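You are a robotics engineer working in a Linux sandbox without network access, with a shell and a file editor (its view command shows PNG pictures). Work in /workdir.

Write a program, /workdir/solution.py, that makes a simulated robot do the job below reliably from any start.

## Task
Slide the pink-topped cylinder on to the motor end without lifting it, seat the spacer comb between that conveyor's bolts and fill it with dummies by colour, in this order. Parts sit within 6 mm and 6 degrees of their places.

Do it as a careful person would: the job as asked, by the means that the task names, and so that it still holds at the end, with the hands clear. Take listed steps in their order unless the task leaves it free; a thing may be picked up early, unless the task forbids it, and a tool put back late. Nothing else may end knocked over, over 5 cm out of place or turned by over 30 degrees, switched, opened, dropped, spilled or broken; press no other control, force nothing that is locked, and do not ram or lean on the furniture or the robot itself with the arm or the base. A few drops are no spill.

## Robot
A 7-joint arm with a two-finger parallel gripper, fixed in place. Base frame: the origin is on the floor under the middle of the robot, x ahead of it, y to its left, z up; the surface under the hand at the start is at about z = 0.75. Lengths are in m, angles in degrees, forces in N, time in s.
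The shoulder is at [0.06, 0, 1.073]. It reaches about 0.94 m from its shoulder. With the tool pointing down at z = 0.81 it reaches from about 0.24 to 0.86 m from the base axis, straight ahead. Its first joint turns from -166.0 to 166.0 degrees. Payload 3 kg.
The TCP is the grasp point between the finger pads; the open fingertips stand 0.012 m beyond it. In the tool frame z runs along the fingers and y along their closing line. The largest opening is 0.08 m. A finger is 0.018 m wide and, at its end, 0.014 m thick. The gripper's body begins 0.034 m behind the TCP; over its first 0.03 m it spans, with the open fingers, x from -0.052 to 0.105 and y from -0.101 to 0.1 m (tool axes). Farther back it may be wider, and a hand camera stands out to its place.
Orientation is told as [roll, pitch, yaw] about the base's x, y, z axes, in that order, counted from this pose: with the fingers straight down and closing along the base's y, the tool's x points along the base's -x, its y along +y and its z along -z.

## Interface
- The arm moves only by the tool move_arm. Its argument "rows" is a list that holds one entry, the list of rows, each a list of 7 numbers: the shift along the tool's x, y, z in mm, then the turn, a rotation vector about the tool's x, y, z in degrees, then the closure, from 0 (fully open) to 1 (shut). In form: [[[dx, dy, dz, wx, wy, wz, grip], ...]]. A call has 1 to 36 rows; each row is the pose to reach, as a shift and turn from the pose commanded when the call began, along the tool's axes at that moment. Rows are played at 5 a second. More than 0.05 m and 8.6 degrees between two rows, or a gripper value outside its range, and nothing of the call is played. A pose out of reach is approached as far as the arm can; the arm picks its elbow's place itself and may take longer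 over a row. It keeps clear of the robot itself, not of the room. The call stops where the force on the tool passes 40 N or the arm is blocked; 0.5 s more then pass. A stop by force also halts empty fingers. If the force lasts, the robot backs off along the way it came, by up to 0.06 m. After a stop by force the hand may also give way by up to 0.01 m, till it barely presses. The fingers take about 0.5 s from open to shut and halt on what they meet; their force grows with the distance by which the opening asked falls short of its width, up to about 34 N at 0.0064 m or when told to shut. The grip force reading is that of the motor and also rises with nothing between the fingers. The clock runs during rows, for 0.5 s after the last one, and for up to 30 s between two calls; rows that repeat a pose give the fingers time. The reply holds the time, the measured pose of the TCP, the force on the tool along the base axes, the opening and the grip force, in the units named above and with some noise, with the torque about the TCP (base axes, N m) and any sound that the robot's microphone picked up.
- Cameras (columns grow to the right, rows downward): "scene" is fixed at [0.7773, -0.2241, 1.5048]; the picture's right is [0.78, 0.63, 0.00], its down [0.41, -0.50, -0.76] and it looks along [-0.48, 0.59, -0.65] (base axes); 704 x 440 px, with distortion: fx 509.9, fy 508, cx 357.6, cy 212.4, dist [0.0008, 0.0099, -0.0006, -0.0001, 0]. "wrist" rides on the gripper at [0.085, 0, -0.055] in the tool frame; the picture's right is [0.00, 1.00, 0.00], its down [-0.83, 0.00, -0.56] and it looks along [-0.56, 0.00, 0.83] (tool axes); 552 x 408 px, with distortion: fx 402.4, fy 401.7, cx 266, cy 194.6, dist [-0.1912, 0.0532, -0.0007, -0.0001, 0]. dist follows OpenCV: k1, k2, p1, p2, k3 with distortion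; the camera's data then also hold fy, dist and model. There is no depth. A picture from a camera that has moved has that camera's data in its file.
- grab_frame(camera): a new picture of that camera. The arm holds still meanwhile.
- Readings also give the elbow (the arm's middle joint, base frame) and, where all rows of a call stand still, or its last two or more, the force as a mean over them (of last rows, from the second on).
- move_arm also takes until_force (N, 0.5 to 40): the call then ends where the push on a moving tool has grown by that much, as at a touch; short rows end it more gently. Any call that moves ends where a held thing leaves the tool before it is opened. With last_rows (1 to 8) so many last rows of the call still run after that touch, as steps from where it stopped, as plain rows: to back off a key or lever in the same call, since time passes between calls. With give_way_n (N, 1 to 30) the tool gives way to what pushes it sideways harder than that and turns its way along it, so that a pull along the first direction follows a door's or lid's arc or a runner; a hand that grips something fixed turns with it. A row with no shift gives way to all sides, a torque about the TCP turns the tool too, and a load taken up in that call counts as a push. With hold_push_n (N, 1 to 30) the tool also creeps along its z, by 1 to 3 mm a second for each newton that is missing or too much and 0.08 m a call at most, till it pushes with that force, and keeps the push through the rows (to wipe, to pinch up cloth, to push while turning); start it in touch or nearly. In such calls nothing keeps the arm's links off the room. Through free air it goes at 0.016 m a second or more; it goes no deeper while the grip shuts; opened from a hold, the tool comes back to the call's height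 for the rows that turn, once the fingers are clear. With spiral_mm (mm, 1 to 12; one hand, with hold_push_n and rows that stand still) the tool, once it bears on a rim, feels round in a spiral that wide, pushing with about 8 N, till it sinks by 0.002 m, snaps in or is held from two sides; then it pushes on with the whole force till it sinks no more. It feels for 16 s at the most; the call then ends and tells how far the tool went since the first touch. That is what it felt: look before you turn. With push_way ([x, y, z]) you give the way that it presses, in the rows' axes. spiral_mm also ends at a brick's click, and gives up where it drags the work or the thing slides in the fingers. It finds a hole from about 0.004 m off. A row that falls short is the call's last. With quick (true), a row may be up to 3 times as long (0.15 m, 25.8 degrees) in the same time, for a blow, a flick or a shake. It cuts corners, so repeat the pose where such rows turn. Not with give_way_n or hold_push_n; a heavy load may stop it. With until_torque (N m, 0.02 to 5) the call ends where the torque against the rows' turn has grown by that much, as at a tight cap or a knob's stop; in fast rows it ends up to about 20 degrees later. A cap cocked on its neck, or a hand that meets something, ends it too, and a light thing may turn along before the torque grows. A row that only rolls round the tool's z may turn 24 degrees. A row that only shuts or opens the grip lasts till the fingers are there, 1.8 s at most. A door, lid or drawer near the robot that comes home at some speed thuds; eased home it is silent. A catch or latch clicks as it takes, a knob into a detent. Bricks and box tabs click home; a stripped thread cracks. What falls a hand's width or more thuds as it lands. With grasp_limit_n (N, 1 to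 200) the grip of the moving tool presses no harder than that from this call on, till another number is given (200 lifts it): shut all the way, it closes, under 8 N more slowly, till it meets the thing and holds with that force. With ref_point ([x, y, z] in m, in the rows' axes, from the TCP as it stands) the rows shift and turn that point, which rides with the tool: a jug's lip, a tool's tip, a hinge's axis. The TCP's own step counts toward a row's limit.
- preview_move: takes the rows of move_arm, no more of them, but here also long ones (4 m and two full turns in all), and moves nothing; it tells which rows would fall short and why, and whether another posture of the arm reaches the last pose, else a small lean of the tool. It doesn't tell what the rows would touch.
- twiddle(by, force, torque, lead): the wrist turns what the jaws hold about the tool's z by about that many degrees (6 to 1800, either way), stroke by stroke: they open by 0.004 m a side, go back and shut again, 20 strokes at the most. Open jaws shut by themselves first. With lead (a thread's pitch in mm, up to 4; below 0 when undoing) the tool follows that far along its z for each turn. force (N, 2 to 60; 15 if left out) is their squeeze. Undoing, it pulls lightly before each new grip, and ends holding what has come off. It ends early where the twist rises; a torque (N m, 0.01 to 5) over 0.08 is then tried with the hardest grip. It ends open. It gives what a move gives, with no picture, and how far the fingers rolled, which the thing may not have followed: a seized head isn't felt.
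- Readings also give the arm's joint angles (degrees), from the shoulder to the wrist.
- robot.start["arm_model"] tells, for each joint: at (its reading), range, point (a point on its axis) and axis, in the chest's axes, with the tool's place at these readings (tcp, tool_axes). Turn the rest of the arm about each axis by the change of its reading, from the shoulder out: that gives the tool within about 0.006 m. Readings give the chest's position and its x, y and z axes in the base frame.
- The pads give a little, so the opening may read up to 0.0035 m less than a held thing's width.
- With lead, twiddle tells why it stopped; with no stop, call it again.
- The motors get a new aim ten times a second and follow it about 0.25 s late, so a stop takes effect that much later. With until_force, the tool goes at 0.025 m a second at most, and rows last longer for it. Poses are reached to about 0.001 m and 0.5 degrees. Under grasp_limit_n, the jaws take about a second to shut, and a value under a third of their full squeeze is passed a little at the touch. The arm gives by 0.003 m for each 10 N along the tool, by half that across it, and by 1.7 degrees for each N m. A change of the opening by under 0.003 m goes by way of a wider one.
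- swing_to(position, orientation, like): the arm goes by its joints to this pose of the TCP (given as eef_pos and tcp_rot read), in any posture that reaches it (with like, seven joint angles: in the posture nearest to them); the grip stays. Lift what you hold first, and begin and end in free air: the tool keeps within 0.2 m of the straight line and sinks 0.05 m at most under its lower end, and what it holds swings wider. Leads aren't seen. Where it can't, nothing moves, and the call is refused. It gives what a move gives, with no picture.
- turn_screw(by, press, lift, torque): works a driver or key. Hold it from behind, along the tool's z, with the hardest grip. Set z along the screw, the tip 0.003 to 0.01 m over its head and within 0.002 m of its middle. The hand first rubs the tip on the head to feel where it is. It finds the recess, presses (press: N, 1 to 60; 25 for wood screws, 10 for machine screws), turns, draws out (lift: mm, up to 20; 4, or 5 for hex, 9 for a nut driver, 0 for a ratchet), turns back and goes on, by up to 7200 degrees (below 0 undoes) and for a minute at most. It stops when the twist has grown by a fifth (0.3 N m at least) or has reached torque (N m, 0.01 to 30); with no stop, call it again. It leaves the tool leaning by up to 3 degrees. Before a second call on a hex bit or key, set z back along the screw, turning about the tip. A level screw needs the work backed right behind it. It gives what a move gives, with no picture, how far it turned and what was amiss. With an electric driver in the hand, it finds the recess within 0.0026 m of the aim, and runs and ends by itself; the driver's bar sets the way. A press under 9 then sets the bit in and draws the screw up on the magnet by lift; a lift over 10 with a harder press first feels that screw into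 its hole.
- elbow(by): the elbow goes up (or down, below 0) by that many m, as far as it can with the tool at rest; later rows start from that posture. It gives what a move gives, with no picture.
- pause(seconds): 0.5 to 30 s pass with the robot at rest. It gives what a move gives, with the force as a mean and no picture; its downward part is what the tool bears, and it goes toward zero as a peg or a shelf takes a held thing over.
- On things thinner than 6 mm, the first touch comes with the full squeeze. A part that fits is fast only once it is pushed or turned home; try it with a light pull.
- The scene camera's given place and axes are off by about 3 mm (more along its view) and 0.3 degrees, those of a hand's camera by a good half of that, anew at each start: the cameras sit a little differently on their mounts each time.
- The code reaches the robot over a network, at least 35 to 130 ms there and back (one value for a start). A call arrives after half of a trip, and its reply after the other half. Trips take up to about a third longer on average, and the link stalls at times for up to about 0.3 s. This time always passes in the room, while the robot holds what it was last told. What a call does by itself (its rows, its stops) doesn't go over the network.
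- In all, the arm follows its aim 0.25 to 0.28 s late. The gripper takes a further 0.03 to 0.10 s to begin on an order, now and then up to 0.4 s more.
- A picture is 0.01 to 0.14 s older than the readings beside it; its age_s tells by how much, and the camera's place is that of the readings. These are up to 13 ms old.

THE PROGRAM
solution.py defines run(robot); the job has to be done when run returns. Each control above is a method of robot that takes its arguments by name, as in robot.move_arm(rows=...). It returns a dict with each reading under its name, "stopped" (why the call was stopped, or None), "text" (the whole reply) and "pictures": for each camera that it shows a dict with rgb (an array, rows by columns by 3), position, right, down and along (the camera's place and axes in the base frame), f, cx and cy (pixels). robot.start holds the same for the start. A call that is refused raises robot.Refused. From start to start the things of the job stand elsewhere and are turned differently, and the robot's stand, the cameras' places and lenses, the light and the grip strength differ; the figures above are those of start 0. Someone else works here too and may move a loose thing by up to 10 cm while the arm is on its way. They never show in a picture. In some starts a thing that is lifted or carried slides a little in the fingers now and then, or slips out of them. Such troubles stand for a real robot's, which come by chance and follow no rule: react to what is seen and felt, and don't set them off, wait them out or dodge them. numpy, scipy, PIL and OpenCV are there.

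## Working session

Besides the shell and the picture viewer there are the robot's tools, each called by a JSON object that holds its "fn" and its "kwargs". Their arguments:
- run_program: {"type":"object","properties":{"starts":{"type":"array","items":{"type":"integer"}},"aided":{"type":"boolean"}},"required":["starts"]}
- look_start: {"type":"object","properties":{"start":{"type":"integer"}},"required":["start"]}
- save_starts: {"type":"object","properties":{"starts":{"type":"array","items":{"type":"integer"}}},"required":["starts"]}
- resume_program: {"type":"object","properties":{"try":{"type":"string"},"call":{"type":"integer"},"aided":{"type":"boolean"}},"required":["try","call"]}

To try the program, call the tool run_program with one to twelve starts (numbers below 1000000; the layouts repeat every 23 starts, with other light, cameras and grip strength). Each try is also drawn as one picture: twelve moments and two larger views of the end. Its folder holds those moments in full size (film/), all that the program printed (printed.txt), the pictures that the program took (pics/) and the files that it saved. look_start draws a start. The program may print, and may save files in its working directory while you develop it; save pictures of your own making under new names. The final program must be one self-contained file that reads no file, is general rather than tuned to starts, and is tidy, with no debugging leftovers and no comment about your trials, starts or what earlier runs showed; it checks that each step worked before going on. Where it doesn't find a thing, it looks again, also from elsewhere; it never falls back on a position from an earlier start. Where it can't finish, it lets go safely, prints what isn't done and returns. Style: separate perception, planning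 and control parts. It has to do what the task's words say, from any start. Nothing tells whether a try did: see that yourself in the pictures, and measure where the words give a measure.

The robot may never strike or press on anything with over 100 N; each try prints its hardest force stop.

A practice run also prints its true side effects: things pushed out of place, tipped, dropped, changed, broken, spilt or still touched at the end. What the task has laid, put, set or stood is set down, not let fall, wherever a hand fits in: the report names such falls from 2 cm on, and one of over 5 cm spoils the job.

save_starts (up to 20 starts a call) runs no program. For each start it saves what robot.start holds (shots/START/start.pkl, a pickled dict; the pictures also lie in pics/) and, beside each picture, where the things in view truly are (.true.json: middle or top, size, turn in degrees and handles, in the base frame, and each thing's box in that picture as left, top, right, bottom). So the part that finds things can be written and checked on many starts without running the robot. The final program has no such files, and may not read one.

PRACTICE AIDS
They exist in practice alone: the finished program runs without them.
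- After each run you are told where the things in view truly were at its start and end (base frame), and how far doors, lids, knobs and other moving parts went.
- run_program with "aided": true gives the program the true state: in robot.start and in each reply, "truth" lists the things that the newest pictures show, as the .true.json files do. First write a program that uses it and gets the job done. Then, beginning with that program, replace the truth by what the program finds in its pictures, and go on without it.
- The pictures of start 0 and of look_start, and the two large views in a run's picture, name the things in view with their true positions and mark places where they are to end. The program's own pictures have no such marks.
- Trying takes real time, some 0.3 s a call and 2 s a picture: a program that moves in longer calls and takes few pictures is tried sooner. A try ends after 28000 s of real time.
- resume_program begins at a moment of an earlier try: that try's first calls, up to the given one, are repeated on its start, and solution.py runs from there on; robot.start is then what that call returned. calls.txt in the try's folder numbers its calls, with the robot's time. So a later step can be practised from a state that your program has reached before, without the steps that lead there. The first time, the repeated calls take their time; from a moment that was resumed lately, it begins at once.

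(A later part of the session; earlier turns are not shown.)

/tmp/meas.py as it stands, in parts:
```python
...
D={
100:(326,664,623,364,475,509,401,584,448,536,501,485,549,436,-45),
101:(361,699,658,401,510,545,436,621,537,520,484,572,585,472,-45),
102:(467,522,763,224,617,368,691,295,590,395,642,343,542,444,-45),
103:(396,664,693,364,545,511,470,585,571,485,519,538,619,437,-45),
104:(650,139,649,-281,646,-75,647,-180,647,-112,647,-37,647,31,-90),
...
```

View /workdir/runs/042_start116/film.png

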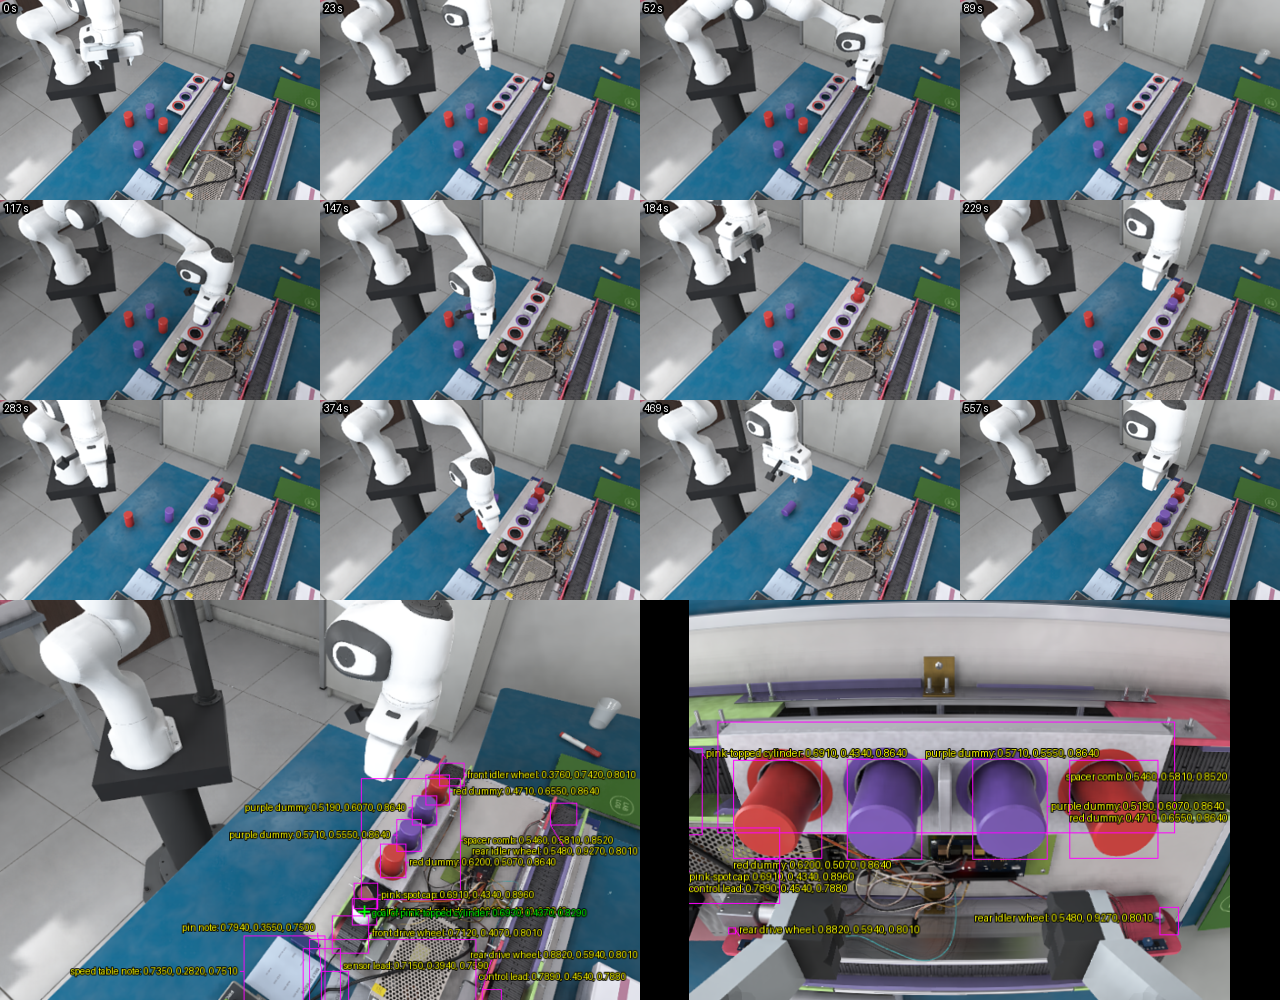

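View /workdir/runs/042_start114/film.png

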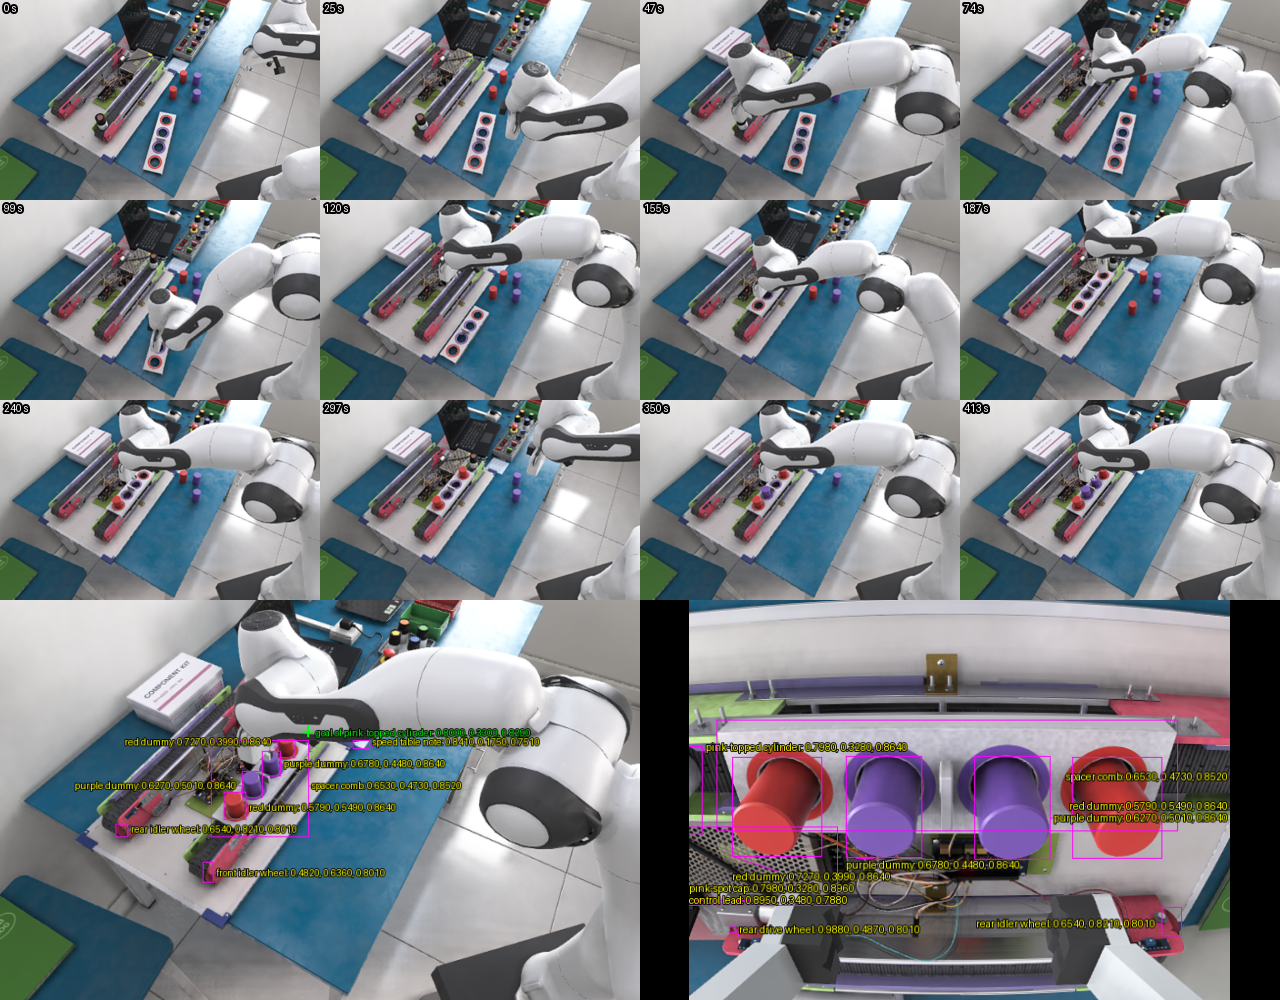

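{"fn": "run_program", "kwargs": {"starts": [1234,5150,20417,77777,131071,250003,318309,424242,577215,693147,866025,999983]}}

```text
start 1234: the program ran to its end; ended at 345 s after 224 calls; force stops 0; side effects: none; picture: runs/043_start1234/film.png
truly, at the start (base frame, m): pink-topped cylinder middle [0.502, 0.628, 0.864], turned -45.0 degrees; spacer comb middle [0.436, 0.357, 0.771], turned 175.0 degrees; red dummy middle [0.601, 0.205, 0.785], turned 7.0 degrees; purple dummy middle [0.753, 0.199, 0.785], turned -41.0 degrees; purple dummy middle [0.672, 0.24, 0.785], turned 125.0 degrees; red dummy middle [0.691, 0.111, 0.785], turned 103.0 degrees
truly, at the end (base frame, m): pink-topped cylinder middle [0.798, 0.329, 0.864], turned -45.0 degrees; spacer comb middle [0.651, 0.476, 0.852], turned 135.0 degrees; red dummy middle [0.577, 0.55, 0.864], turned 3.0 degrees; purple dummy middle [0.677, 0.448, 0.864], turned -46.0 degrees; purple dummy middle [0.623, 0.501, 0.864], turned 150.0 degrees; red dummy middle [0.725, 0.403, 0.864], turned 97.0 degrees; pink-spot cap middle [0.798, 0.329, 0.896], turned -45.0 degrees; front idler wheel middle [0.482, 0.636, 0.801], turned to 0.0 degrees (shut 0.0, open 360.0); front drive wheel middle [0.818, 0.301, 0.801], turned to 0.0 degrees (shut 0.0, open 360.0); sensor lead middle [0.821, 0.288, 0.759]; control lead middle [0.895, 0.348, 0.788]; pin note middle [0.9, 0.249, 0.75], its own corners [[0.854, 0.261, 0.75], [0.928, 0.211, 0.75], [0.946, 0.237, 0.75], [0.871, 0.287, 0.75]], 100% lying open; speed table note middle [0.841, 0.176, 0.751], its own corners [[0.769, 0.174, 0.75], [0.84, 0.103, 0.75], [0.914, 0.177, 0.75], [0.843, 0.248, 0.75]], 100% lying open; rear drive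 wheel middle [0.988, 0.488, 0.801], turned to 0.0 degrees (shut 0.0, open 360.0); rear idler wheel middle [0.654, 0.821, 0.801], turned to 0.0 degrees (shut 0.0, open 360.0)
truly, parts that move: front drive wheel turns from 0 (shut) to 360 (open) degrees: 0 at the start, 0 to 0 on the way, 0 at the end; power switch turns from -11 (shut) to 11 (open) degrees: 11 at the start, 11 to 11 on the way, 11 at the end; rear drive wheel turns from 0 (shut) to 360 (open) degrees: 0 at the start, 0 to 0 on the way, 0 at the end; speed dial turns from 0 (shut) to 180 (open) degrees: 90 at the start, 90 to 90 on the way, 90 at the end; front idler wheel turns from 0 (shut) to 360 (open) degrees: 0 at the start, 0 to 0 on the way, 0 at the end; rear idler wheel turns from 0 (shut) to 360 (open) degrees: 0 at the start, 0 to 0 on the way, 0 at the end; front belt selector turns from -45 (shut) to 45 (open) degrees: 0 at the start, 0 to 0 on the way, 0 at the end
The job is done.

start 5150: the program ran to its end; ended at 352 s after 229 calls; force stops 0; side effects: none; picture: runs/043_start5150/film.png
truly, at the start (base frame, m): pink-topped cylinder middle [0.432, 0.558, 0.864], turned -45.0 degrees; spacer comb middle [0.383, 0.382, 0.771], turned -47.0 degrees; red dummy middle [0.332, 0.291, 0.785], turned 156.0 degrees; purple dummy middle [0.52, 0.139, 0.785], turned 49.0 degrees; purple dummy middle [0.53, 0.217, 0.785], turned 57.0 degrees; red dummy middle [0.666, 0.072, 0.785], turned 54.0 degrees; front belt selector middle [0.826, 0.017, 0.802], turned to 0.0 degrees (shut -45.0, open 45.0)
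truly, at the end (base frame, m): pink-topped cylinder middle [0.728, 0.258, 0.864], turned -45.0 degrees; spacer comb middle [0.582, 0.403, 0.852], turned -45.0 degrees; red dummy middle [0.508, 0.477, 0.864], turned 150.0 degrees; purple dummy middle [0.608, 0.378, 0.864], turned 44.0 degrees; purple dummy middle [0.556, 0.43, 0.864], turned 52.0 degrees; red dummy middle [0.657, 0.329, 0.864], turned 48.0 degrees; pink-spot cap middle [0.728, 0.258, 0.896], turned -45.0 degrees; front idler wheel middle [0.411, 0.565, 0.801], turned to 0.0 degrees (shut 0.0, open 360.0); sensor lead middle [0.751, 0.217, 0.759]; control lead middle [0.825, 0.277, 0.788]; speed table note middle [0.771, 0.105, 0.751], its own corners [[0.698, 0.103, 0.75], [0.769, 0.032, 0.75], [0.843, 0.106, 0.75], [0.773, 0.177, 0.75]], 100% lying open; rear drive wheel middle [0.917, 0.417, 0.801], turned to 0.0 degrees (shut 0.0, open 360.0); rear idler wheel middle [0.583, 0.75, 0.801], turned to 0.0 degrees (shut 0.0, open 360.0)
truly, parts that move: front belt selector turns from -45 (shut) to 45 (open) degrees: 0 at the start, 0 to 0 on the way, 0 at the end; front drive wheel turns from 0 (shut) to 360 (open) degrees: 0 at the start, 0 to 0 on the way, 0 at the end; power switch turns from -11 (shut) to 11 (open) degrees: 11 at the start, 11 to 11 on the way, 11 at the end; rear belt selector turns from -45 (shut) to 45 (open) degrees: 0 at the start, 0 to 0 on the way, 0 at the end; rear drive wheel turns from 0 (shut) to 360 (open) degrees: 0 at the start, 0 to 0 on the way, 0 at the end; front idler wheel turns from 0 (shut) to 360 (open) degrees: 0 at the start, 0 to 0 on the way, 0 at the end; rear idler wheel turns from 0 (shut) to 360 (open) degrees: 0 at the start, 0 to 0 on the way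, 0 at the end; speed dial turns from 0 (shut) to 180 (open) degrees: 90 at the start, 90 to 90 on the way, 90 at the end
While trying to seat the comb: the comb is no longer where it was seen.
The job is done.

start 20417: the program ran to its end; ended at 406 s after 268 calls; force stops 0; side effects: none; picture: runs/043_start20417/film.png
truly, at the start (base frame, m): pink-topped cylinder middle [0.431, 0.699, 0.864], turned -45.0 degrees; spacer comb middle [0.375, 0.547, 0.771], turned -45.0 degrees; red dummy middle [0.4, 0.387, 0.785], turned -131.0 degrees; purple dummy middle [0.586, 0.141, 0.785], turned 143.0 degrees; purple dummy middle [0.577, 0.343, 0.785], turned 153.0 degrees; red dummy middle [0.535, 0.212, 0.785], turned -173.0 degrees; pink-spot cap middle [0.431, 0.699, 0.896], turned -45.0 degrees; front idler wheel middle [0.411, 0.707, 0.801], turned to 0.0 degrees (shut 0.0, open 360.0)
truly, at the end (base frame, m): pink-topped cylinder middle [0.727, 0.4, 0.864], turned -45.0 degrees; spacer comb middle [0.58, 0.545, 0.852], turned -45.0 degrees; red dummy middle [0.506, 0.62, 0.864], turned -136.0 degrees; purple dummy middle [0.606, 0.52, 0.864], turned -113.0 degrees; purple dummy middle [0.554, 0.572, 0.864], turned 168.0 degrees; red dummy middle [0.655, 0.472, 0.864], turned -175.0 degrees; pink-spot cap middle [0.727, 0.4, 0.896], turned -45.0 degrees; front drive wheel middle [0.747, 0.371, 0.801], turned to 0.0 degrees (shut 0.0, open 360.0); sensor lead middle [0.751, 0.358, 0.759]; control lead middle [0.825, 0.419, 0.788]; pin note middle [0.829, 0.319, 0.75], its own corners [[0.783, 0.332, 0.75], [0.858, 0.281, 0.75], [0.875, 0.307, 0.75], [0.8, 0.357, 0.75]], 100% lying open; speed table note middle [0.771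, 0.246, 0.751], its own corners [[0.698, 0.245, 0.75], [0.769, 0.174, 0.75], [0.843, 0.248, 0.75], [0.772, 0.319, 0.75]], 100% lying open; rear drive wheel middle [0.917, 0.558, 0.801], turned to 0.0 degrees (shut 0.0, open 360.0); rear idler wheel middle [0.583, 0.892, 0.801], turned to 0.0 degrees (shut 0.0, open 360.0)
truly, parts that move: front idler wheel turns from 0 (shut) to 360 (open) degrees: 0 at the start, 0 to 0 on the way, 0 at the end; front drive wheel turns from 0 (shut) to 360 (open) degrees: 0 at the start, 0 to 0 on the way, 0 at the end; power switch turns from -11 (shut) to 11 (open) degrees: 11 at the start, 11 to 11 on the way, 11 at the end; front belt selector turns from -45 (shut) to 45 (open) degrees: 0 at the start, 0 to 0 on the way, 0 at the end; rear belt selector turns from -45 (shut) to 45 (open) degrees: 0 at the start, 0 to 0 on the way, 0 at the end; rear drive wheel turns from 0 (shut) to 360 (open) degrees: 0 at the start, 0 to 0 on the way, 0 at the end; rear idler wheel turns from 0 (shut) to 360 (open) degrees: 0 at the start, 0 to 0 on the way, 0 at the end
While trying to fill the comb: the red dummy has slid to the fingertips.
While trying to fill the comb: stopped in row 20: the held thing left the tool; the commanded pose is now the measured one.
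The job is done.

start 77777: the program ran to its end; ended at 400 s after 252 calls; force stops 0; side effects: none; picture: runs/043_start77777/film.png
truly, at the start (base frame, m): pink-topped cylinder middle [0.467, 0.593, 0.864], turned -45.0 degrees; spacer comb middle [0.368, 0.392, 0.771], turned -46.0 degrees; red dummy middle [0.588, 0.194, 0.785], turned -7.0 degrees; purple dummy middle [0.516, 0.214, 0.785], turned -48.0 degrees; purple dummy middle [0.552, 0.323, 0.785], turned -135.0 degrees; red dummy middle [0.738, 0.056, 0.785], turned -129.0 degrees; pink-spot cap middle [0.467, 0.593, 0.896], turned -45.0 degrees; front idler wheel middle [0.446, 0.601, 0.801], turned to 0.0 degrees (shut 0.0, open 360.0)
truly, at the end (base frame, m): pink-topped cylinder middle [0.763, 0.294, 0.864], turned -45.0 degrees; spacer comb middle [0.616, 0.438, 0.852], turned -45.0 degrees; red dummy middle [0.541, 0.513, 0.864], turned -12.0 degrees; purple dummy middle [0.642, 0.412, 0.864], turned -64.0 degrees; purple dummy middle [0.589, 0.465, 0.864], turned -68.0 degrees; red dummy middle [0.69, 0.364, 0.864], turned -134.0 degrees; pink-spot cap middle [0.763, 0.294, 0.896], turned -45.0 degrees; front drive wheel middle [0.782, 0.265, 0.801], turned to 0.0 degrees (shut 0.0, open 360.0); sensor lead middle [0.786, 0.252, 0.759]; control lead middle [0.86, 0.313, 0.788]; pin note middle [0.864, 0.213, 0.75], its own corners [[0.818, 0.226, 0.75], [0.893, 0.175, 0.75], [0.91, 0.201, 0.75], [0.836, 0.251, 0.75]], 100% lying open; speed table note middle [0.806, 0.14, 0.751], its own corners [[0.734, 0.139, 0.75], [0.804, 0.068, 0.75], [0.879, 0.142, 0.75], [0.808, 0.213, 0.75]], 100% lying open; rear drive wheel middle [0.952, 0.452, 0.801], turned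 to 0.0 degrees (shut 0.0, open 360.0); rear idler wheel middle [0.618, 0.786, 0.801], turned to 0.0 degrees (shut 0.0, open 360.0)
truly, parts that move: front idler wheel turns from 0 (shut) to 360 (open) degrees: 0 at the start, 0 to 0 on the way, 0 at the end; front drive wheel turns from 0 (shut) to 360 (open) degrees: 0 at the start, 0 to 0 on the way, 0 at the end; power switch turns from -11 (shut) to 11 (open) degrees: 11 at the start, 11 to 11 on the way, 11 at the end; front belt selector turns from -45 (shut) to 45 (open) degrees: 0 at the start, 0 to 0 on the way, 0 at the end; rear belt selector turns from -45 (shut) to 45 (open) degrees: 0 at the start, 0 to 0 on the way, 0 at the end; rear drive wheel turns from 0 (shut) to 360 (open) degrees: 0 at the start, 0 to 0 on the way, 0 at the end; rear idler wheel turns from 0 (shut) to 360 (open) degrees: 0 at the start, 0 to 0 on the way, 0 at the end; speed dial turns from 0 (shut) to 180 (open) degrees: 90 at the start, 90 to 90 on the way, 90 at the end
While trying to fill the comb: the purple dummy has slid to the fingertips.
The job is done.

start 131071: the program ran to its end; ended at 339 s after 222 calls; force stops 0; side effects: none; picture: runs/043_start131071/film.png
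truly, at the start (base frame, m): pink-topped cylinder middle [0.467, 0.522, 0.864], turned -45.0 degrees; spacer comb middle [0.357, 0.291, 0.771], turned -49.0 degrees; red dummy middle [0.538, 0.235, 0.785], turned 140.0 degrees; purple dummy middle [0.549, 0.15, 0.785], turned -48.0 degrees; purple dummy middle [0.575, 0.03, 0.785], turned -157.0 degrees; red dummy middle [0.661, 0.076, 0.785], turned 1.0 degrees
truly, at the end (base frame, m): pink-topped cylinder middle [0.763, 0.224, 0.864], turned -45.0 degrees; spacer comb middle [0.617, 0.369, 0.852], turned -45.0 degrees; red dummy middle [0.543, 0.444, 0.864], turned 145.0 degrees; purple dummy middle [0.591, 0.396, 0.864], turned -53.0 degrees; purple dummy middle [0.643, 0.342, 0.864], turned -162.0 degrees; red dummy middle [0.692, 0.295, 0.864], turned -4.0 degrees; pink-spot cap middle [0.763, 0.224, 0.896], turned -45.0 degrees; front idler wheel middle [0.446, 0.53, 0.801], turned to 0.0 degrees (shut 0.0, open 360.0); control lead middle [0.86, 0.242, 0.788]; pin note middle [0.864, 0.143, 0.75], its own corners [[0.818, 0.155, 0.75], [0.893, 0.105, 0.75], [0.91, 0.13, 0.75], [0.836, 0.181, 0.75]], 100% lying open; speed table note middle [0.806, 0.07, 0.751], its own corners [[0.734, 0.068, 0.75], [0.804, -0.003, 0.75], [0.879, 0.071, 0.75], [0.808, 0.142, 0.75]], 100% lying open; rear drive wheel middle [0.952, 0.382, 0.801], turned to 0.0 degrees (shut 0.0, open 360.0); rear idler wheel middle [0.618, 0.715, 0.801], turned to 0.0 degrees (shut 0.0, open 360.0)
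truly, parts that move: front drive wheel turns from 0 (shut) to 360 (open) degrees: 0 at the start, 0 to 0 on the way, 0 at the end; power switch turns from -11 (shut) to 11 (open) degrees: 11 at the start, 11 to 11 on the way, 11 at the end; front belt selector turns from -45 (shut) to 45 (open) degrees: 0 at the start, 0 to 0 on the way, 0 at the end; rear belt selector turns from -45 (shut) to 45 (open) degrees: 0 at the start, 0 to 0 on the way, 0 at the end; rear drive wheel turns from 0 (shut) to 360 (open) degrees: 0 at the start, 0 to 0 on the way, 0 at the end; front idler wheel turns from 0 (shut) to 360 (open) degrees: 0 at the start, 0 to 0 on the way, 0 at the end; rear idler wheel turns from 0 (shut) to 360 (open) degrees: 0 at the start, 0 to 0 on the way, 0 at the end; speed dial turns from 0 (shut) to 180 (open) degrees: 90 at the start, 90 to 90 on the way, 90 at the end
The job is done.

start 250003: the program ran to its end; ended at 345 s after 223 calls; force stops 0; side effects: none; picture: runs/043_start250003/film.png
truly, at the start (base frame, m): pink-topped cylinder middle [0.431, 0.699, 0.864], turned -45.0 degrees; spacer comb middle [0.375, 0.547, 0.771], turned -45.0 degrees; red dummy middle [0.4, 0.387, 0.785], turned -131.0 degrees; purple dummy middle [0.586, 0.141, 0.785], turned 143.0 degrees; purple dummy middle [0.577, 0.343, 0.785], turned 153.0 degrees; red dummy middle [0.535, 0.212, 0.785], turned -173.0 degrees
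truly, at the end (base frame, m): pink-topped cylinder middle [0.728, 0.4, 0.864], turned -45.0 degrees; spacer comb middle [0.581, 0.545, 0.852], turned -45.0 degrees; red dummy middle [0.505, 0.62, 0.864], turned -136.0 degrees; purple dummy middle [0.607, 0.52, 0.864], turned 137.0 degrees; purple dummy middle [0.556, 0.571, 0.864], turned 168.0 degrees; red dummy middle [0.656, 0.471, 0.864], turned -178.0 degrees; pink-spot cap middle [0.728, 0.4, 0.896], turned -45.0 degrees; front idler wheel middle [0.411, 0.707, 0.801], turned to 0.0 degrees (shut 0.0, open 360.0); sensor lead middle [0.751, 0.358, 0.759]; control lead middle [0.825, 0.419, 0.788]; pin note middle [0.829, 0.319, 0.75], its own corners [[0.783, 0.332, 0.75], [0.858, 0.281, 0.75], [0.875, 0.307, 0.75], [0.8, 0.357, 0.75]], 100% lying open; speed table note middle [0.771, 0.246, 0.751], its own corners [[0.698, 0.245, 0.75], [0.769, 0.174, 0.75], [0.843, 0.248, 0.75], [0.772, 0.319, 0.75]], 100% lying open; rear drive wheel middle [0.917, 0.558, 0.801], turned to 0.0 degrees (shut 0.0, open 360.0); rear idler wheel middle [0.583, 0.892, 0.801], turned to 0.0 degrees (shut 0.0, open 360.0)
truly, parts that move: front drive wheel turns from 0 (shut) to 360 (open) degrees: 0 at the start, 0 to 0 on the way, 0 at the end; power switch turns from -11 (shut) to 11 (open) degrees: 11 at the start, 11 to 11 on the way, 11 at the end; front belt selector turns from -45 (shut) to 45 (open) degrees: 0 at the start, 0 to 0 on the way, 0 at the end; rear belt selector turns from -45 (shut) to 45 (open) degrees: 0 at the start, 0 to 0 on the way, 0 at the end; rear drive wheel turns from 0 (shut) to 360 (open) degrees: 0 at the start, 0 to 0 on the way, 0 at the end; front idler wheel turns from 0 (shut) to 360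 (open) degrees: 0 at the start, 0 to 0 on the way, 0 at the end; rear idler wheel turns from 0 (shut) to 360 (open) degrees: 0 at the start, 0 to 0 on the way, 0 at the end; speed dial turns from 0 (shut) to 180 (open) degrees: 90 at the start, 90 to 90 on the way, 90 at the end
The job is done.

start 318309: the program ran to its end; ended at 377 s after 241 calls; force stops 0; side effects: none; picture: runs/043_start318309/film.png
truly, at the start (base frame, m): pink-topped cylinder middle [0.65, 0.139, 0.864], turned -90.0 degrees; spacer comb middle [0.403, 0.07, 0.771], turned 47.0 degrees; red dummy middle [0.472, -0.267, 0.785], turned 45.0 degrees; purple dummy middle [0.353, -0.251, 0.785], turned 106.0 degrees; purple dummy middle [0.488, -0.108, 0.785], turned 135.0 degrees; red dummy middle [0.476, -0.193, 0.785], turned -106.0 degrees; pink-spot cap middle [0.65, 0.139, 0.896], turned -90.0 degrees; front idler wheel middle [0.641, 0.159, 0.801], turned to 0.0 degrees (shut 0.0, open 360.0)
truly, at the end (base frame, m): pink-topped cylinder middle [0.647, -0.283, 0.864], turned -90.0 degrees; spacer comb middle [0.646, -0.076, 0.852], turned 90.0 degrees; red dummy middle [0.646, -0.18, 0.864], turned 45.0 degrees; purple dummy middle [0.647, -0.112, 0.864], turned 106.0 degrees; purple dummy middle [0.646, -0.038, 0.864], turned 135.0 degrees; red dummy middle [0.647, 0.031, 0.864], turned -80.0 degrees; pink-spot cap middle [0.647, -0.283, 0.896], turned -90.0 degrees; front drive wheel middle [0.64, -0.316, 0.801], turned to 0.0 degrees (shut 0.0, open 360.0); sensor lead middle [0.634, -0.328, 0.759]; control lead middle [0.729, -0.337, 0.788]; pin note middle [0.662, -0.411, 0.75], its own corners [[0.638, -0.37, 0.75], [0.655, -0.458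, 0.75], [0.686, -0.452, 0.75], [0.668, -0.364, 0.75]], 100% lying open; speed table note middle [0.569, -0.421, 0.751], its own corners [[0.516, -0.371, 0.75], [0.516, -0.471, 0.75], [0.621, -0.471, 0.75], [0.621, -0.371, 0.75]], 100% lying open; rear drive wheel middle [0.893, -0.304, 0.801], turned to 0.0 degrees (shut 0.0, open 360.0); rear idler wheel middle [0.893, 0.168, 0.801], turned to 0.0 degrees (shut 0.0, open 360.0)
truly, parts that move: front idler wheel turns from 0 (shut) to 360 (open) degrees: 0 at the start, 0 to 0 on the way, 0 at the end; front drive wheel turns from 0 (shut) to 360 (open) degrees: 0 at the start, 0 to 0 on the way, 0 at the end; power switch turns from -11 (shut) to 11 (open) degrees: 11 at the start, 11 to 11 on the way, 11 at the end; front belt selector turns from -45 (shut) to 45 (open) degrees: 0 at the start, 0 to 0 on the way, 0 at the end; rear belt selector turns from -45 (shut) to 45 (open) degrees: 0 at the start, 0 to 0 on the way, 0 at the end; rear drive wheel turns from 0 (shut) to 360 (open) degrees: 0 at the start, 0 to 0 on the way, 0 at the end; rear idler wheel turns from 0 (shut) to 360 (open) degrees: 0 at the start, 0 to 0 on the way, 0 at the end
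While trying to fill the comb: the red dummy has slid to the fingertips.
The job is done.

start 424242: the program ran to its end; ended at 421 s after 261 calls; force stops 0; side effects: none; picture: runs/043_start424242/film.png
truly, at the start (base frame, m): pink-topped cylinder middle [0.65, 0.139, 0.864], turned -90.0 degrees; spacer comb middle [0.499, 0.054, 0.771], turned -89.0 degrees; red dummy middle [0.476, -0.181, 0.785], turned 119.0 degrees; purple dummy middle [0.382, -0.121, 0.785], turned -144.0 degrees; purple dummy middle [0.399, 0.031, 0.785], turned 162.0 degrees; red dummy middle [0.486, -0.318, 0.785], turned 118.0 degrees; front belt selector middle [0.546, -0.522, 0.802], turned to 0.0 degrees (shut -45.0, open 45.0); front drive wheel middle [0.641, -0.316, 0.801], turned to 0.0 degrees (shut 0.0, open 360.0)
truly, at the end (base frame, m): pink-topped cylinder middle [0.648, -0.281, 0.864], turned -90.0 degrees; spacer comb middle [0.646, -0.075, 0.852], turned -90.0 degrees; red dummy middle [0.647, 0.031, 0.864], turned 160.0 degrees; purple dummy middle [0.645, -0.037, 0.864], turned -144.0 degrees; purple dummy middle [0.648, -0.111, 0.864], turned 162.0 degrees; red dummy middle [0.647, -0.179, 0.864], turned 119.0 degrees; pink-spot cap middle [0.648, -0.281, 0.896], turned -90.0 degrees; front idler wheel middle [0.641, 0.159, 0.801], turned to 0.0 degrees (shut 0.0, open 360.0); sensor lead middle [0.634, -0.328, 0.759]; control lead middle [0.729, -0.337, 0.788]; pin note middle [0.662, -0.411, 0.75], its own corners [[0.638, -0.369, 0.75], [0.655, -0.458, 0.75], [0.686, -0.452, 0.75], [0.668, -0.363, 0.75]], 100% lying open; speed table note middle [0.569, -0.421, 0.751], its own corners [[0.517, -0.371, 0.75], [0.516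, -0.471, 0.75], [0.621, -0.471, 0.75], [0.622, -0.371, 0.75]], 100% lying open; rear drive wheel middle [0.893, -0.304, 0.801], turned to 0.0 degrees (shut 0.0, open 360.0); rear idler wheel middle [0.893, 0.168, 0.801], turned to 0.0 degrees (shut 0.0, open 360.0)
truly, parts that move: front belt selector turns from -45 (shut) to 45 (open) degrees: 0 at the start, 0 to 0 on the way, 0 at the end; front drive wheel turns from 0 (shut) to 360 (open) degrees: 0 at the start, 0 to 0 on the way, 0 at the end; power switch turns from -11 (shut) to 11 (open) degrees: 11 at the start, 11 to 11 on the way, 11 at the end; rear belt selector turns from -45 (shut) to 45 (open) degrees: 0 at the start, 0 to 0 on the way, 0 at the end; rear drive wheel turns from 0 (shut) to 360 (open) degrees: 0 at the start, 0 to 0 on the way, 0 at the end; front idler wheel turns from 0 (shut) to 360 (open) degrees: 0 at the start, 0 to 0 on the way, 0 at the end; rear idler wheel turns from 0 (shut) to 360 (open) degrees: 0 at the start, 0 to 0 on the way, 0 at the end; jog button slides from 0 (shut) to 3 (open) mm: -0 at the start, -0 to -0 on the way, -0 at the end
While trying to fill the comb: the red dummy has slid to the fingertips.
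While trying to fill the comb: the red dummy is no longer where it was seen.
The job is done.

start 577215: the program ran to its end; ended at 342 s after 220 calls; force stops 0; side effects: none; picture: runs/043_start577215/film.png
truly, at the start (base frame, m): pink-topped cylinder middle [0.65, 0.139, 0.864], turned -90.0 degrees; spacer comb middle [0.499, 0.054, 0.771], turned -89.0 degrees; red dummy middle [0.476, -0.181, 0.785], turned 119.0 degrees; purple dummy middle [0.382, -0.121, 0.785], turned -144.0 degrees; purple dummy middle [0.399, 0.031, 0.785], turned 162.0 degrees; red dummy middle [0.486, -0.318, 0.785], turned 118.0 degrees; front drive wheel middle [0.641, -0.316, 0.801], turned to 0.0 degrees (shut 0.0, open 360.0); front belt selector middle [0.546, -0.522, 0.802], turned to 0.0 degrees (shut -45.0, open 45.0); speed table note middle [0.569, -0.421, 0.751], its own corners [[0.517, -0.371, 0.75], [0.516, -0.471, 0.75], [0.621, -0.471, 0.75], [0.622, -0.371, 0.75]], 100% lying open; sensor lead middle [0.634, -0.328, 0.759]; power switch middle [0.609, -0.51, 0.796], turned to 11.0 degrees (shut -11.0, open 11.0); rear belt selector middle [0.546, -0.588, 0.802], turned to 0.0 degrees (shut -45.0, open 45.0); pin note middle [0.662, -0.411, 0.75], its own corners [[0.638, -0.369, 0.75], [0.655, -0.458, 0.75], [0.686, -0.452, 0.75], [0.668, -0.363, 0.75]], 100% lying open; control lead middle [0.729, -0.337, 0.788]
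truly, at the end (base frame, m): pink-topped cylinder middle [0.647, -0.282, 0.864], turned -90.0 degrees; spacer comb middle [0.647, -0.076, 0.852], turned -90.0 degrees; red dummy middle [0.647, 0.03, 0.864], turned 120.0 degrees; purple dummy middle [0.648, -0.039, 0.864], turned -144.0 degrees; purple dummy middle [0.647, -0.113, 0.864], turned 162.0 degrees; red dummy middle [0.647, -0.181, 0.864], turned 118.0 degrees; pink-spot cap middle [0.647, -0.282, 0.896], turned -90.0 degrees; front idler wheel middle [0.641, 0.159, 0.801], turned to 0.0 degrees (shut 0.0, open 360.0); sensor lead middle [0.634, -0.328, 0.759]; control lead middle [0.729, -0.337, 0.788]; pin note middle [0.662, -0.411, 0.75], its own corners [[0.638, -0.369, 0.75], [0.655, -0.458, 0.75], [0.686, -0.452, 0.75], [0.668, -0.363, 0.75]], 100% lying open; speed table note middle [0.569, -0.421, 0.751], its own corners [[0.517, -0.371, 0.75], [0.516, -0.471, 0.75], [0.621, -0.471, 0.75], [0.622, -0.371, 0.75]], 100% lying open; rear drive wheel middle [0.893, -0.304, 0.801], turned to 0.0 degrees (shut 0.0, open 360.0); rear idler wheel middle [0.893, 0.168, 0.801], turned to 0.0 degrees (shut 0.0, open 360.0)
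truly, parts that move: front drive wheel turns from 0 (shut) to 360 (open) degrees: 0 at the start, 0 to 0 on the way, 0 at the end; front belt selector turns from -45 (shut) to 45 (open) degrees: 0 at the start, 0 to 0 on the way, 0 at the end; power switch turns from -11 (shut) to 11 (open) degrees: 11 at the start, 11 to 11 on the way, 11 at the end; rear belt selector turns from -45 (shut) to 45 (open) degrees: 0 at the start, 0 to 0 on the way, 0 at the end; rear drive wheel turns from 0 (shut) to 360 (open) degrees: 0 at the start, 0 to 0 on the way, 0 at the end; front idler wheel turns from 0 (shut) to 360 (open) degrees: 0 at the start, 0 to 0 on the way, 0 at the end; rear idler wheel turns from 0 (shut) to 360 (open) degrees: 0 at the start, 0 to 0 on the way, 0 at the end; speed dial turns from 0 (shut) to 180 (open) degrees: 90 at the start, 90 to 90 on the way, 90 at the end
The job is done.

start 693147: the program ran to its end; ended at 536 s after 346 calls; force stops 0; side effects: none; picture: runs/043_start693147/film.png
truly, at the start (base frame, m): pink-topped cylinder middle [0.431, 0.628, 0.864], turned -45.0 degrees; spacer comb middle [0.374, 0.47, 0.771], turned -45.0 degrees; red dummy middle [0.308, 0.361, 0.785], turned 90.0 degrees; purple dummy middle [0.575, 0.067, 0.785], turned -61.0 degrees; purple dummy middle [0.546, 0.168, 0.785], turned -62.0 degrees; red dummy middle [0.502, 0.256, 0.785], turned -169.0 degrees; front belt selector middle [0.826, 0.088, 0.802], turned to 0.0 degrees (shut -45.0, open 45.0); speed table note middle [0.771, 0.176, 0.751], its own corners [[0.698, 0.174, 0.75], [0.769, 0.103, 0.75], [0.843, 0.177, 0.75], [0.772, 0.248, 0.75]], 100% lying open; front drive wheel middle [0.747, 0.3,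 0.801], turned to 0.0 degrees (shut 0.0, open 360.0); rear belt selector middle [0.873, 0.041, 0.802], turned to 0.0 degrees (shut -45.0, open 45.0); power switch middle [0.862, 0.141, 0.796], turned to 11.0 degrees (shut -11.0, open 11.0); sensor lead middle [0.751, 0.288, 0.759]
truly, at the end (base frame, m): pink-topped cylinder middle [0.727, 0.329, 0.864], turned -45.0 degrees; spacer comb middle [0.581, 0.474, 0.852], turned -45.0 degrees; red dummy middle [0.506, 0.549, 0.864], turned 80.0 degrees; purple dummy middle [0.607, 0.449, 0.864], turned -66.0 degrees; purple dummy middle [0.555, 0.5, 0.864], turned -66.0 degrees; red dummy middle [0.656, 0.4, 0.864], turned -70.0 degrees; front idler wheel middle [0.411, 0.636, 0.801], turned to 0.0 degrees (shut 0.0, open 360.0); control lead middle [0.825, 0.348, 0.788]; rear drive wheel middle [0.917, 0.488, 0.801], turned to 0.0 degrees (shut 0.0, open 360.0); rear idler wheel middle [0.583, 0.821, 0.801], turned to 0.0 degrees (shut 0.0, open 360.0)
truly, parts that move: front belt selector turns from -45 (shut) to 45 (open) degrees: 0 at the start, 0 to 0 on the way, 0 at the end; front drive wheel turns from 0 (shut) to 360 (open) degrees: 0 at the start, 0 to 0 on the way, 0 at the end; rear belt selector turns from -45 (shut) to 45 (open) degrees: 0 at the start, 0 to 0 on the way, 0 at the end; power switch turns from -11 (shut) to 11 (open) degrees: 11 at the start, 11 to 11 on the way, 11 at the end; rear drive wheel turns from 0 (shut) to 360 (open) degrees: 0 at the start, 0 to 0 on the way, 0 at the end; front idler wheel turns from 0 (shut) to 360 (open) degrees: 0 at the start, 0 to 0 on the way, 0 at the end; rear idler wheel turns from 0 (shut) to 360 (open) degrees: 0 at the start, 0 to 0 on the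 way, 0 at the end; speed dial turns from 0 (shut) to 180 (open) degrees: 90 at the start, 90 to 90 on the way, 90 at the end
While trying to seat the comb: the comb is no longer where it was seen.
While trying to fill the comb: stopped in row 8: the held thing left the tool; the commanded pose is now the measured one.
While trying to fill the comb: the red dummy has slid to the fingertips.
While trying to fill the comb: the red dummy has slid to the fingertips.
The job is done.

start 866025: the program ran to its end; ended at 322 s after 210 calls; force stops 0; side effects: none; picture: runs/043_start866025/film.png
truly, at the start (base frame, m): pink-topped cylinder middle [0.396, 0.664, 0.864], turned -45.0 degrees; spacer comb middle [0.306, 0.487, 0.771], turned -50.0 degrees; red dummy middle [0.539, 0.212, 0.785], turned -60.0 degrees; purple dummy middle [0.47, 0.18, 0.785], turned 5.0 degrees; purple dummy middle [0.531, 0.316, 0.785], turned -91.0 degrees; red dummy middle [0.407, 0.321, 0.785], turned 116.0 degrees; pink-spot cap middle [0.396, 0.664, 0.896], turned -45.0 degrees; front idler wheel middle [0.376, 0.671, 0.801], turned to 0.0 degrees (shut 0.0, open 360.0)
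truly, at the end (base frame, m): pink-topped cylinder middle [0.693, 0.365, 0.864], turned -45.0 degrees; spacer comb middle [0.546, 0.51, 0.852], turned -45.0 degrees; red dummy middle [0.62, 0.436, 0.864], turned -25.0 degrees; purple dummy middle [0.572, 0.484, 0.864], turned 0.0 degrees; purple dummy middle [0.52, 0.537, 0.864], turned -66.0 degrees; red dummy middle [0.472, 0.585, 0.864], turned 111.0 degrees; pink-spot cap middle [0.693, 0.365, 0.896], turned -45.0 degrees; front drive wheel middle [0.712, 0.336, 0.801], turned to 0.0 degrees (shut 0.0, open 360.0); sensor lead middle [0.715, 0.323, 0.759]; control lead middle [0.789, 0.383, 0.788]; pin note middle [0.794, 0.284, 0.75], its own corners [[0.748, 0.296, 0.75], [0.822, 0.246, 0.75], [0.84, 0.272, 0.75], [0.765, 0.322, 0.75]], 100% lying open; speed table note middle [0.735, 0.211, 0.751], its own corners [[0.663, 0.209, 0.75], [0.734, 0.138, 0.75], [0.808, 0.212, 0.75], [0.737, 0.283, 0.75]], 100% lying open; rear drive wheel middle [0.882, 0.523, 0.801], turned to 0.0 degrees (shut 0.0, open 360.0); rear idler wheel middle [0.548, 0.856, 0.801], turned to 0.0 degrees (shut 0.0, open 360.0)
truly, parts that move: front idler wheel turns from 0 (shut) to 360 (open) degrees: 0 at the start, 0 to 0 on the way, 0 at the end; front drive wheel turns from 0 (shut) to 360 (open) degrees: 0 at the start, 0 to 0 on the way, 0 at the end; power switch turns from -11 (shut) to 11 (open) degrees: 11 at the start, 11 to 11 on the way, 11 at the end; front belt selector turns from -45 (shut) to 45 (open) degrees: 0 at the start, 0 to 0 on the way, 0 at the end; rear belt selector turns from -45 (shut) to 45 (open) degrees: 0 at the start, 0 to 0 on the way, 0 at the end; rear drive wheel turns from 0 (shut) to 360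 (open) degrees: 0 at the start, 0 to 0 on the way, 0 at the end; rear idler wheel turns from 0 (shut) to 360 (open) degrees: 0 at the start, 0 to 0 on the way, 0 at the end; speed dial turns from 0 (shut) to 180 (open) degrees: 90 at the start, 90 to 90 on the way, 90 at the end
The job is done.

start 999983: the program ran to its end; ended at 395 s after 249 calls; force stops 0; side effects: none; picture: runs/043_start999983/film.png
truly, at the start (base frame, m): pink-topped cylinder middle [0.65, 0.139, 0.864], turned -90.0 degrees; spacer comb middle [0.403, 0.071, 0.771], turned 47.0 degrees; red dummy middle [0.472, -0.266, 0.785], turned 45.0 degrees; purple dummy middle [0.353, -0.251, 0.785], turned 106.0 degrees; purple dummy middle [0.488, -0.108, 0.785], turned 135.0 degrees; red dummy middle [0.476, -0.193, 0.785], turned -106.0 degrees; pink-spot cap middle [0.65, 0.139, 0.896], turned -90.0 degrees; front idler wheel middle [0.641, 0.159, 0.801], turned to 0.0 degrees (shut 0.0, open 360.0)
truly, at the end (base frame, m): pink-topped cylinder middle [0.649, -0.281, 0.864], turned -90.0 degrees; spacer comb middle [0.646, -0.075, 0.852], turned 90.0 degrees; red dummy middle [0.648, -0.18, 0.864], turned 46.0 degrees; purple dummy middle [0.647, -0.112, 0.864], turned 105.0 degrees; purple dummy middle [0.646, -0.037, 0.864], turned 135.0 degrees; red dummy middle [0.647, 0.03, 0.864], turned -96.0 degrees; pink-spot cap middle [0.649, -0.281, 0.896], turned -90.0 degrees; front idler wheel middle [0.641, 0.159, 0.801], turned to 0.0 degrees (shut 0.0, open 360.0); control lead middle [0.729, -0.337, 0.788]; pin note middle [0.662, -0.411, 0.75], its own corners [[0.638, -0.369, 0.75], [0.655, -0.458, 0.75], [0.686, -0.452, 0.75], [0.668, -0.363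, 0.75]], 100% lying open; speed table note middle [0.569, -0.421, 0.751], its own corners [[0.517, -0.371, 0.75], [0.516, -0.471, 0.75], [0.621, -0.471, 0.75], [0.622, -0.371, 0.75]], 100% lying open; rear drive wheel middle [0.893, -0.304, 0.801], turned to 0.0 degrees (shut 0.0, open 360.0); rear idler wheel middle [0.893, 0.168, 0.801], turned to 0.0 degrees (shut 0.0, open 360.0)
truly, parts that move: front idler wheel turns from 0 (shut) to 360 (open) degrees: 0 at the start, 0 to 0 on the way, 0 at the end; front drive wheel turns from 0 (shut) to 360 (open) degrees: 0 at the start, 0 to 0 on the way, 0 at the end; power switch turns from -11 (shut) to 11 (open) degrees: 11 at the start, 11 to 11 on the way, 11 at the end; front belt selector turns from -45 (shut) to 45 (open) degrees: 0 at the start, 0 to 0 on the way, 0 at the end; rear belt selector turns from -45 (shut) to 45 (open) degrees: 0 at the start, 0 to 0 on the way, 0 at the end; rear drive wheel turns from 0 (shut) to 360 (open) degrees: 0 at the start, 0 to 0 on the way, 0 at the end; rear idler wheel turns from 0 (shut) to 360 (open) degrees: 0 at the start, 0 to 0 on the way, 0 at the end; jog button slides from 0 (shut) to 3 (open) mm: -0 at the start, -0 to -0 on the way, -0 at the end
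While trying to fill the comb: the purple dummy has slid to the fingertips.
The job is done.
```

```bash
cd /workdir && python - <<'EOF'
src=open('/tmp/meas.py').read()
extra='''
D.update({1234:(502,628,798,329,651,476,577,550,677,448,623,501,725,403,-45),
5150:(432,558,728,258,582,403,508,477,608,378,556,430,657,329,-45),
20417:(431,699,727,400,580,545,506,620,606,520,554,572,655,472,-45),
77777:(467,593,763,294,616,438,541,513,642,412,589,465,690,364,-45),
131071:(467,522,763,224,617,369,543,444,591,396,643,342,692,295,-45),
250003:(431,699,728,400,581,545,505,620,607,520,556,571,656,471,-45),
318309:(650,139,647,-283,646,-76,646,-180,647,-112,646,-38,647,31,-90),
424242:(650,139,648,-281,646,-75,647,31,645,-37,648,-111,647,-179,-90),
577215:(650,139,647,-282,647,-76,647,30,648,-39,647,-113,647,-181,-90),
693147:(431,628,727,329,581,474,506,549,607,449,555,500,656,400,-45),
866025:(396,664,693,365,546,510,620,436,572,484,520,537,472,585,-45),
999983:(650,139,649,-281,646,-75,648,-180,647,-112,646,-37,647,30,-90)})
rows=[]'''
exec(src.split('rows=[]')[0]+extra+src.split('rows=[]')[1].split('for s,p in zip')[0])
print(len(rows),'tries; worst cylinder',np.linalg.norm(rows[:,1]-[421.4,0],axis=1).max().round(1),'comb',np.linalg.norm(rows[:,2]-seat,axis=1).max().round(1))
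d=rows[:,3:]-rows[:,2:3]; print('dummy',np.hypot(np.abs(d[...,0])-[105,37,37,105],d[...,1]).max().round(1))
EOF
cat runs/04[123]_start*/printed.txt | sed -E 's/row [0-9]+/row N/; s/(red|purple) //' | sort | uniq -c
for d in runs/04[123]_start*; do cmp -s $d/solution.py solution.py || echo differs $d; done; rm -rf __pycache__; ls
```

```text
mean seat from the cylinder start [214.7  -3.1]
35 tries; worst cylinder 3.6 comb 2.1
dummy 2.2
     35 The job is done.
      3 While trying to fill the comb: stopped in row N: the held thing left the tool; the commanded pose is now the measuone.
     11 While trying to fill the comb: the dummy has slid to the fingertips.
      1 While trying to fill the comb: the dummy has slipped.
      7 While trying to fill the comb: the dummy is no longer where it was seen.
      1 While trying to seat the comb: stopped in row N: the held thing left the tool; the commanded pose is now the measuone.
      3 While trying to seat the comb: the comb is no longer where it was seen.
dev
pics
runs
shots
solution.py
start0
```

View /workdir/runs/043_start693147/film.png

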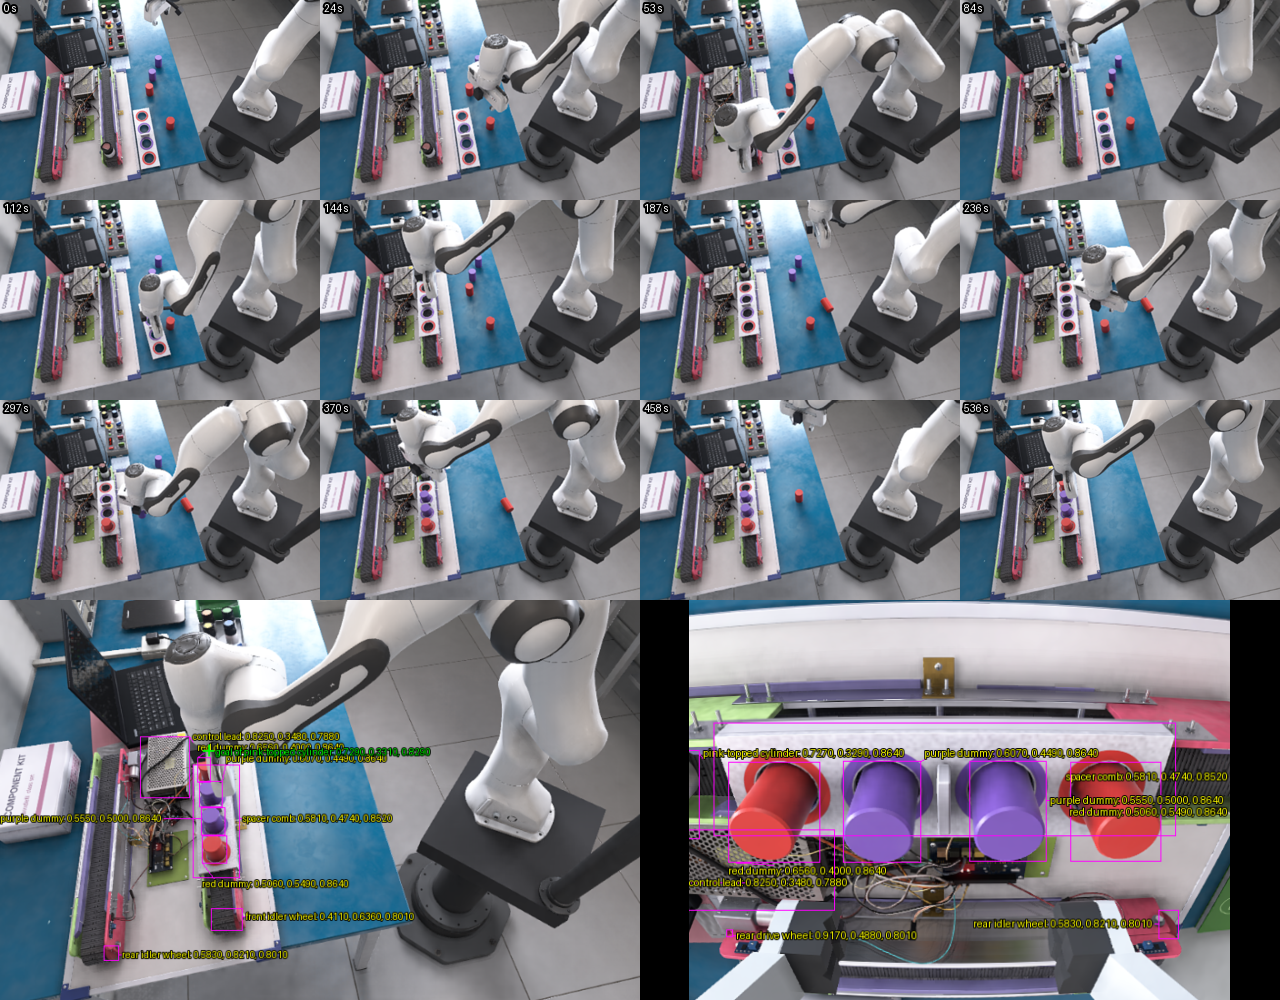

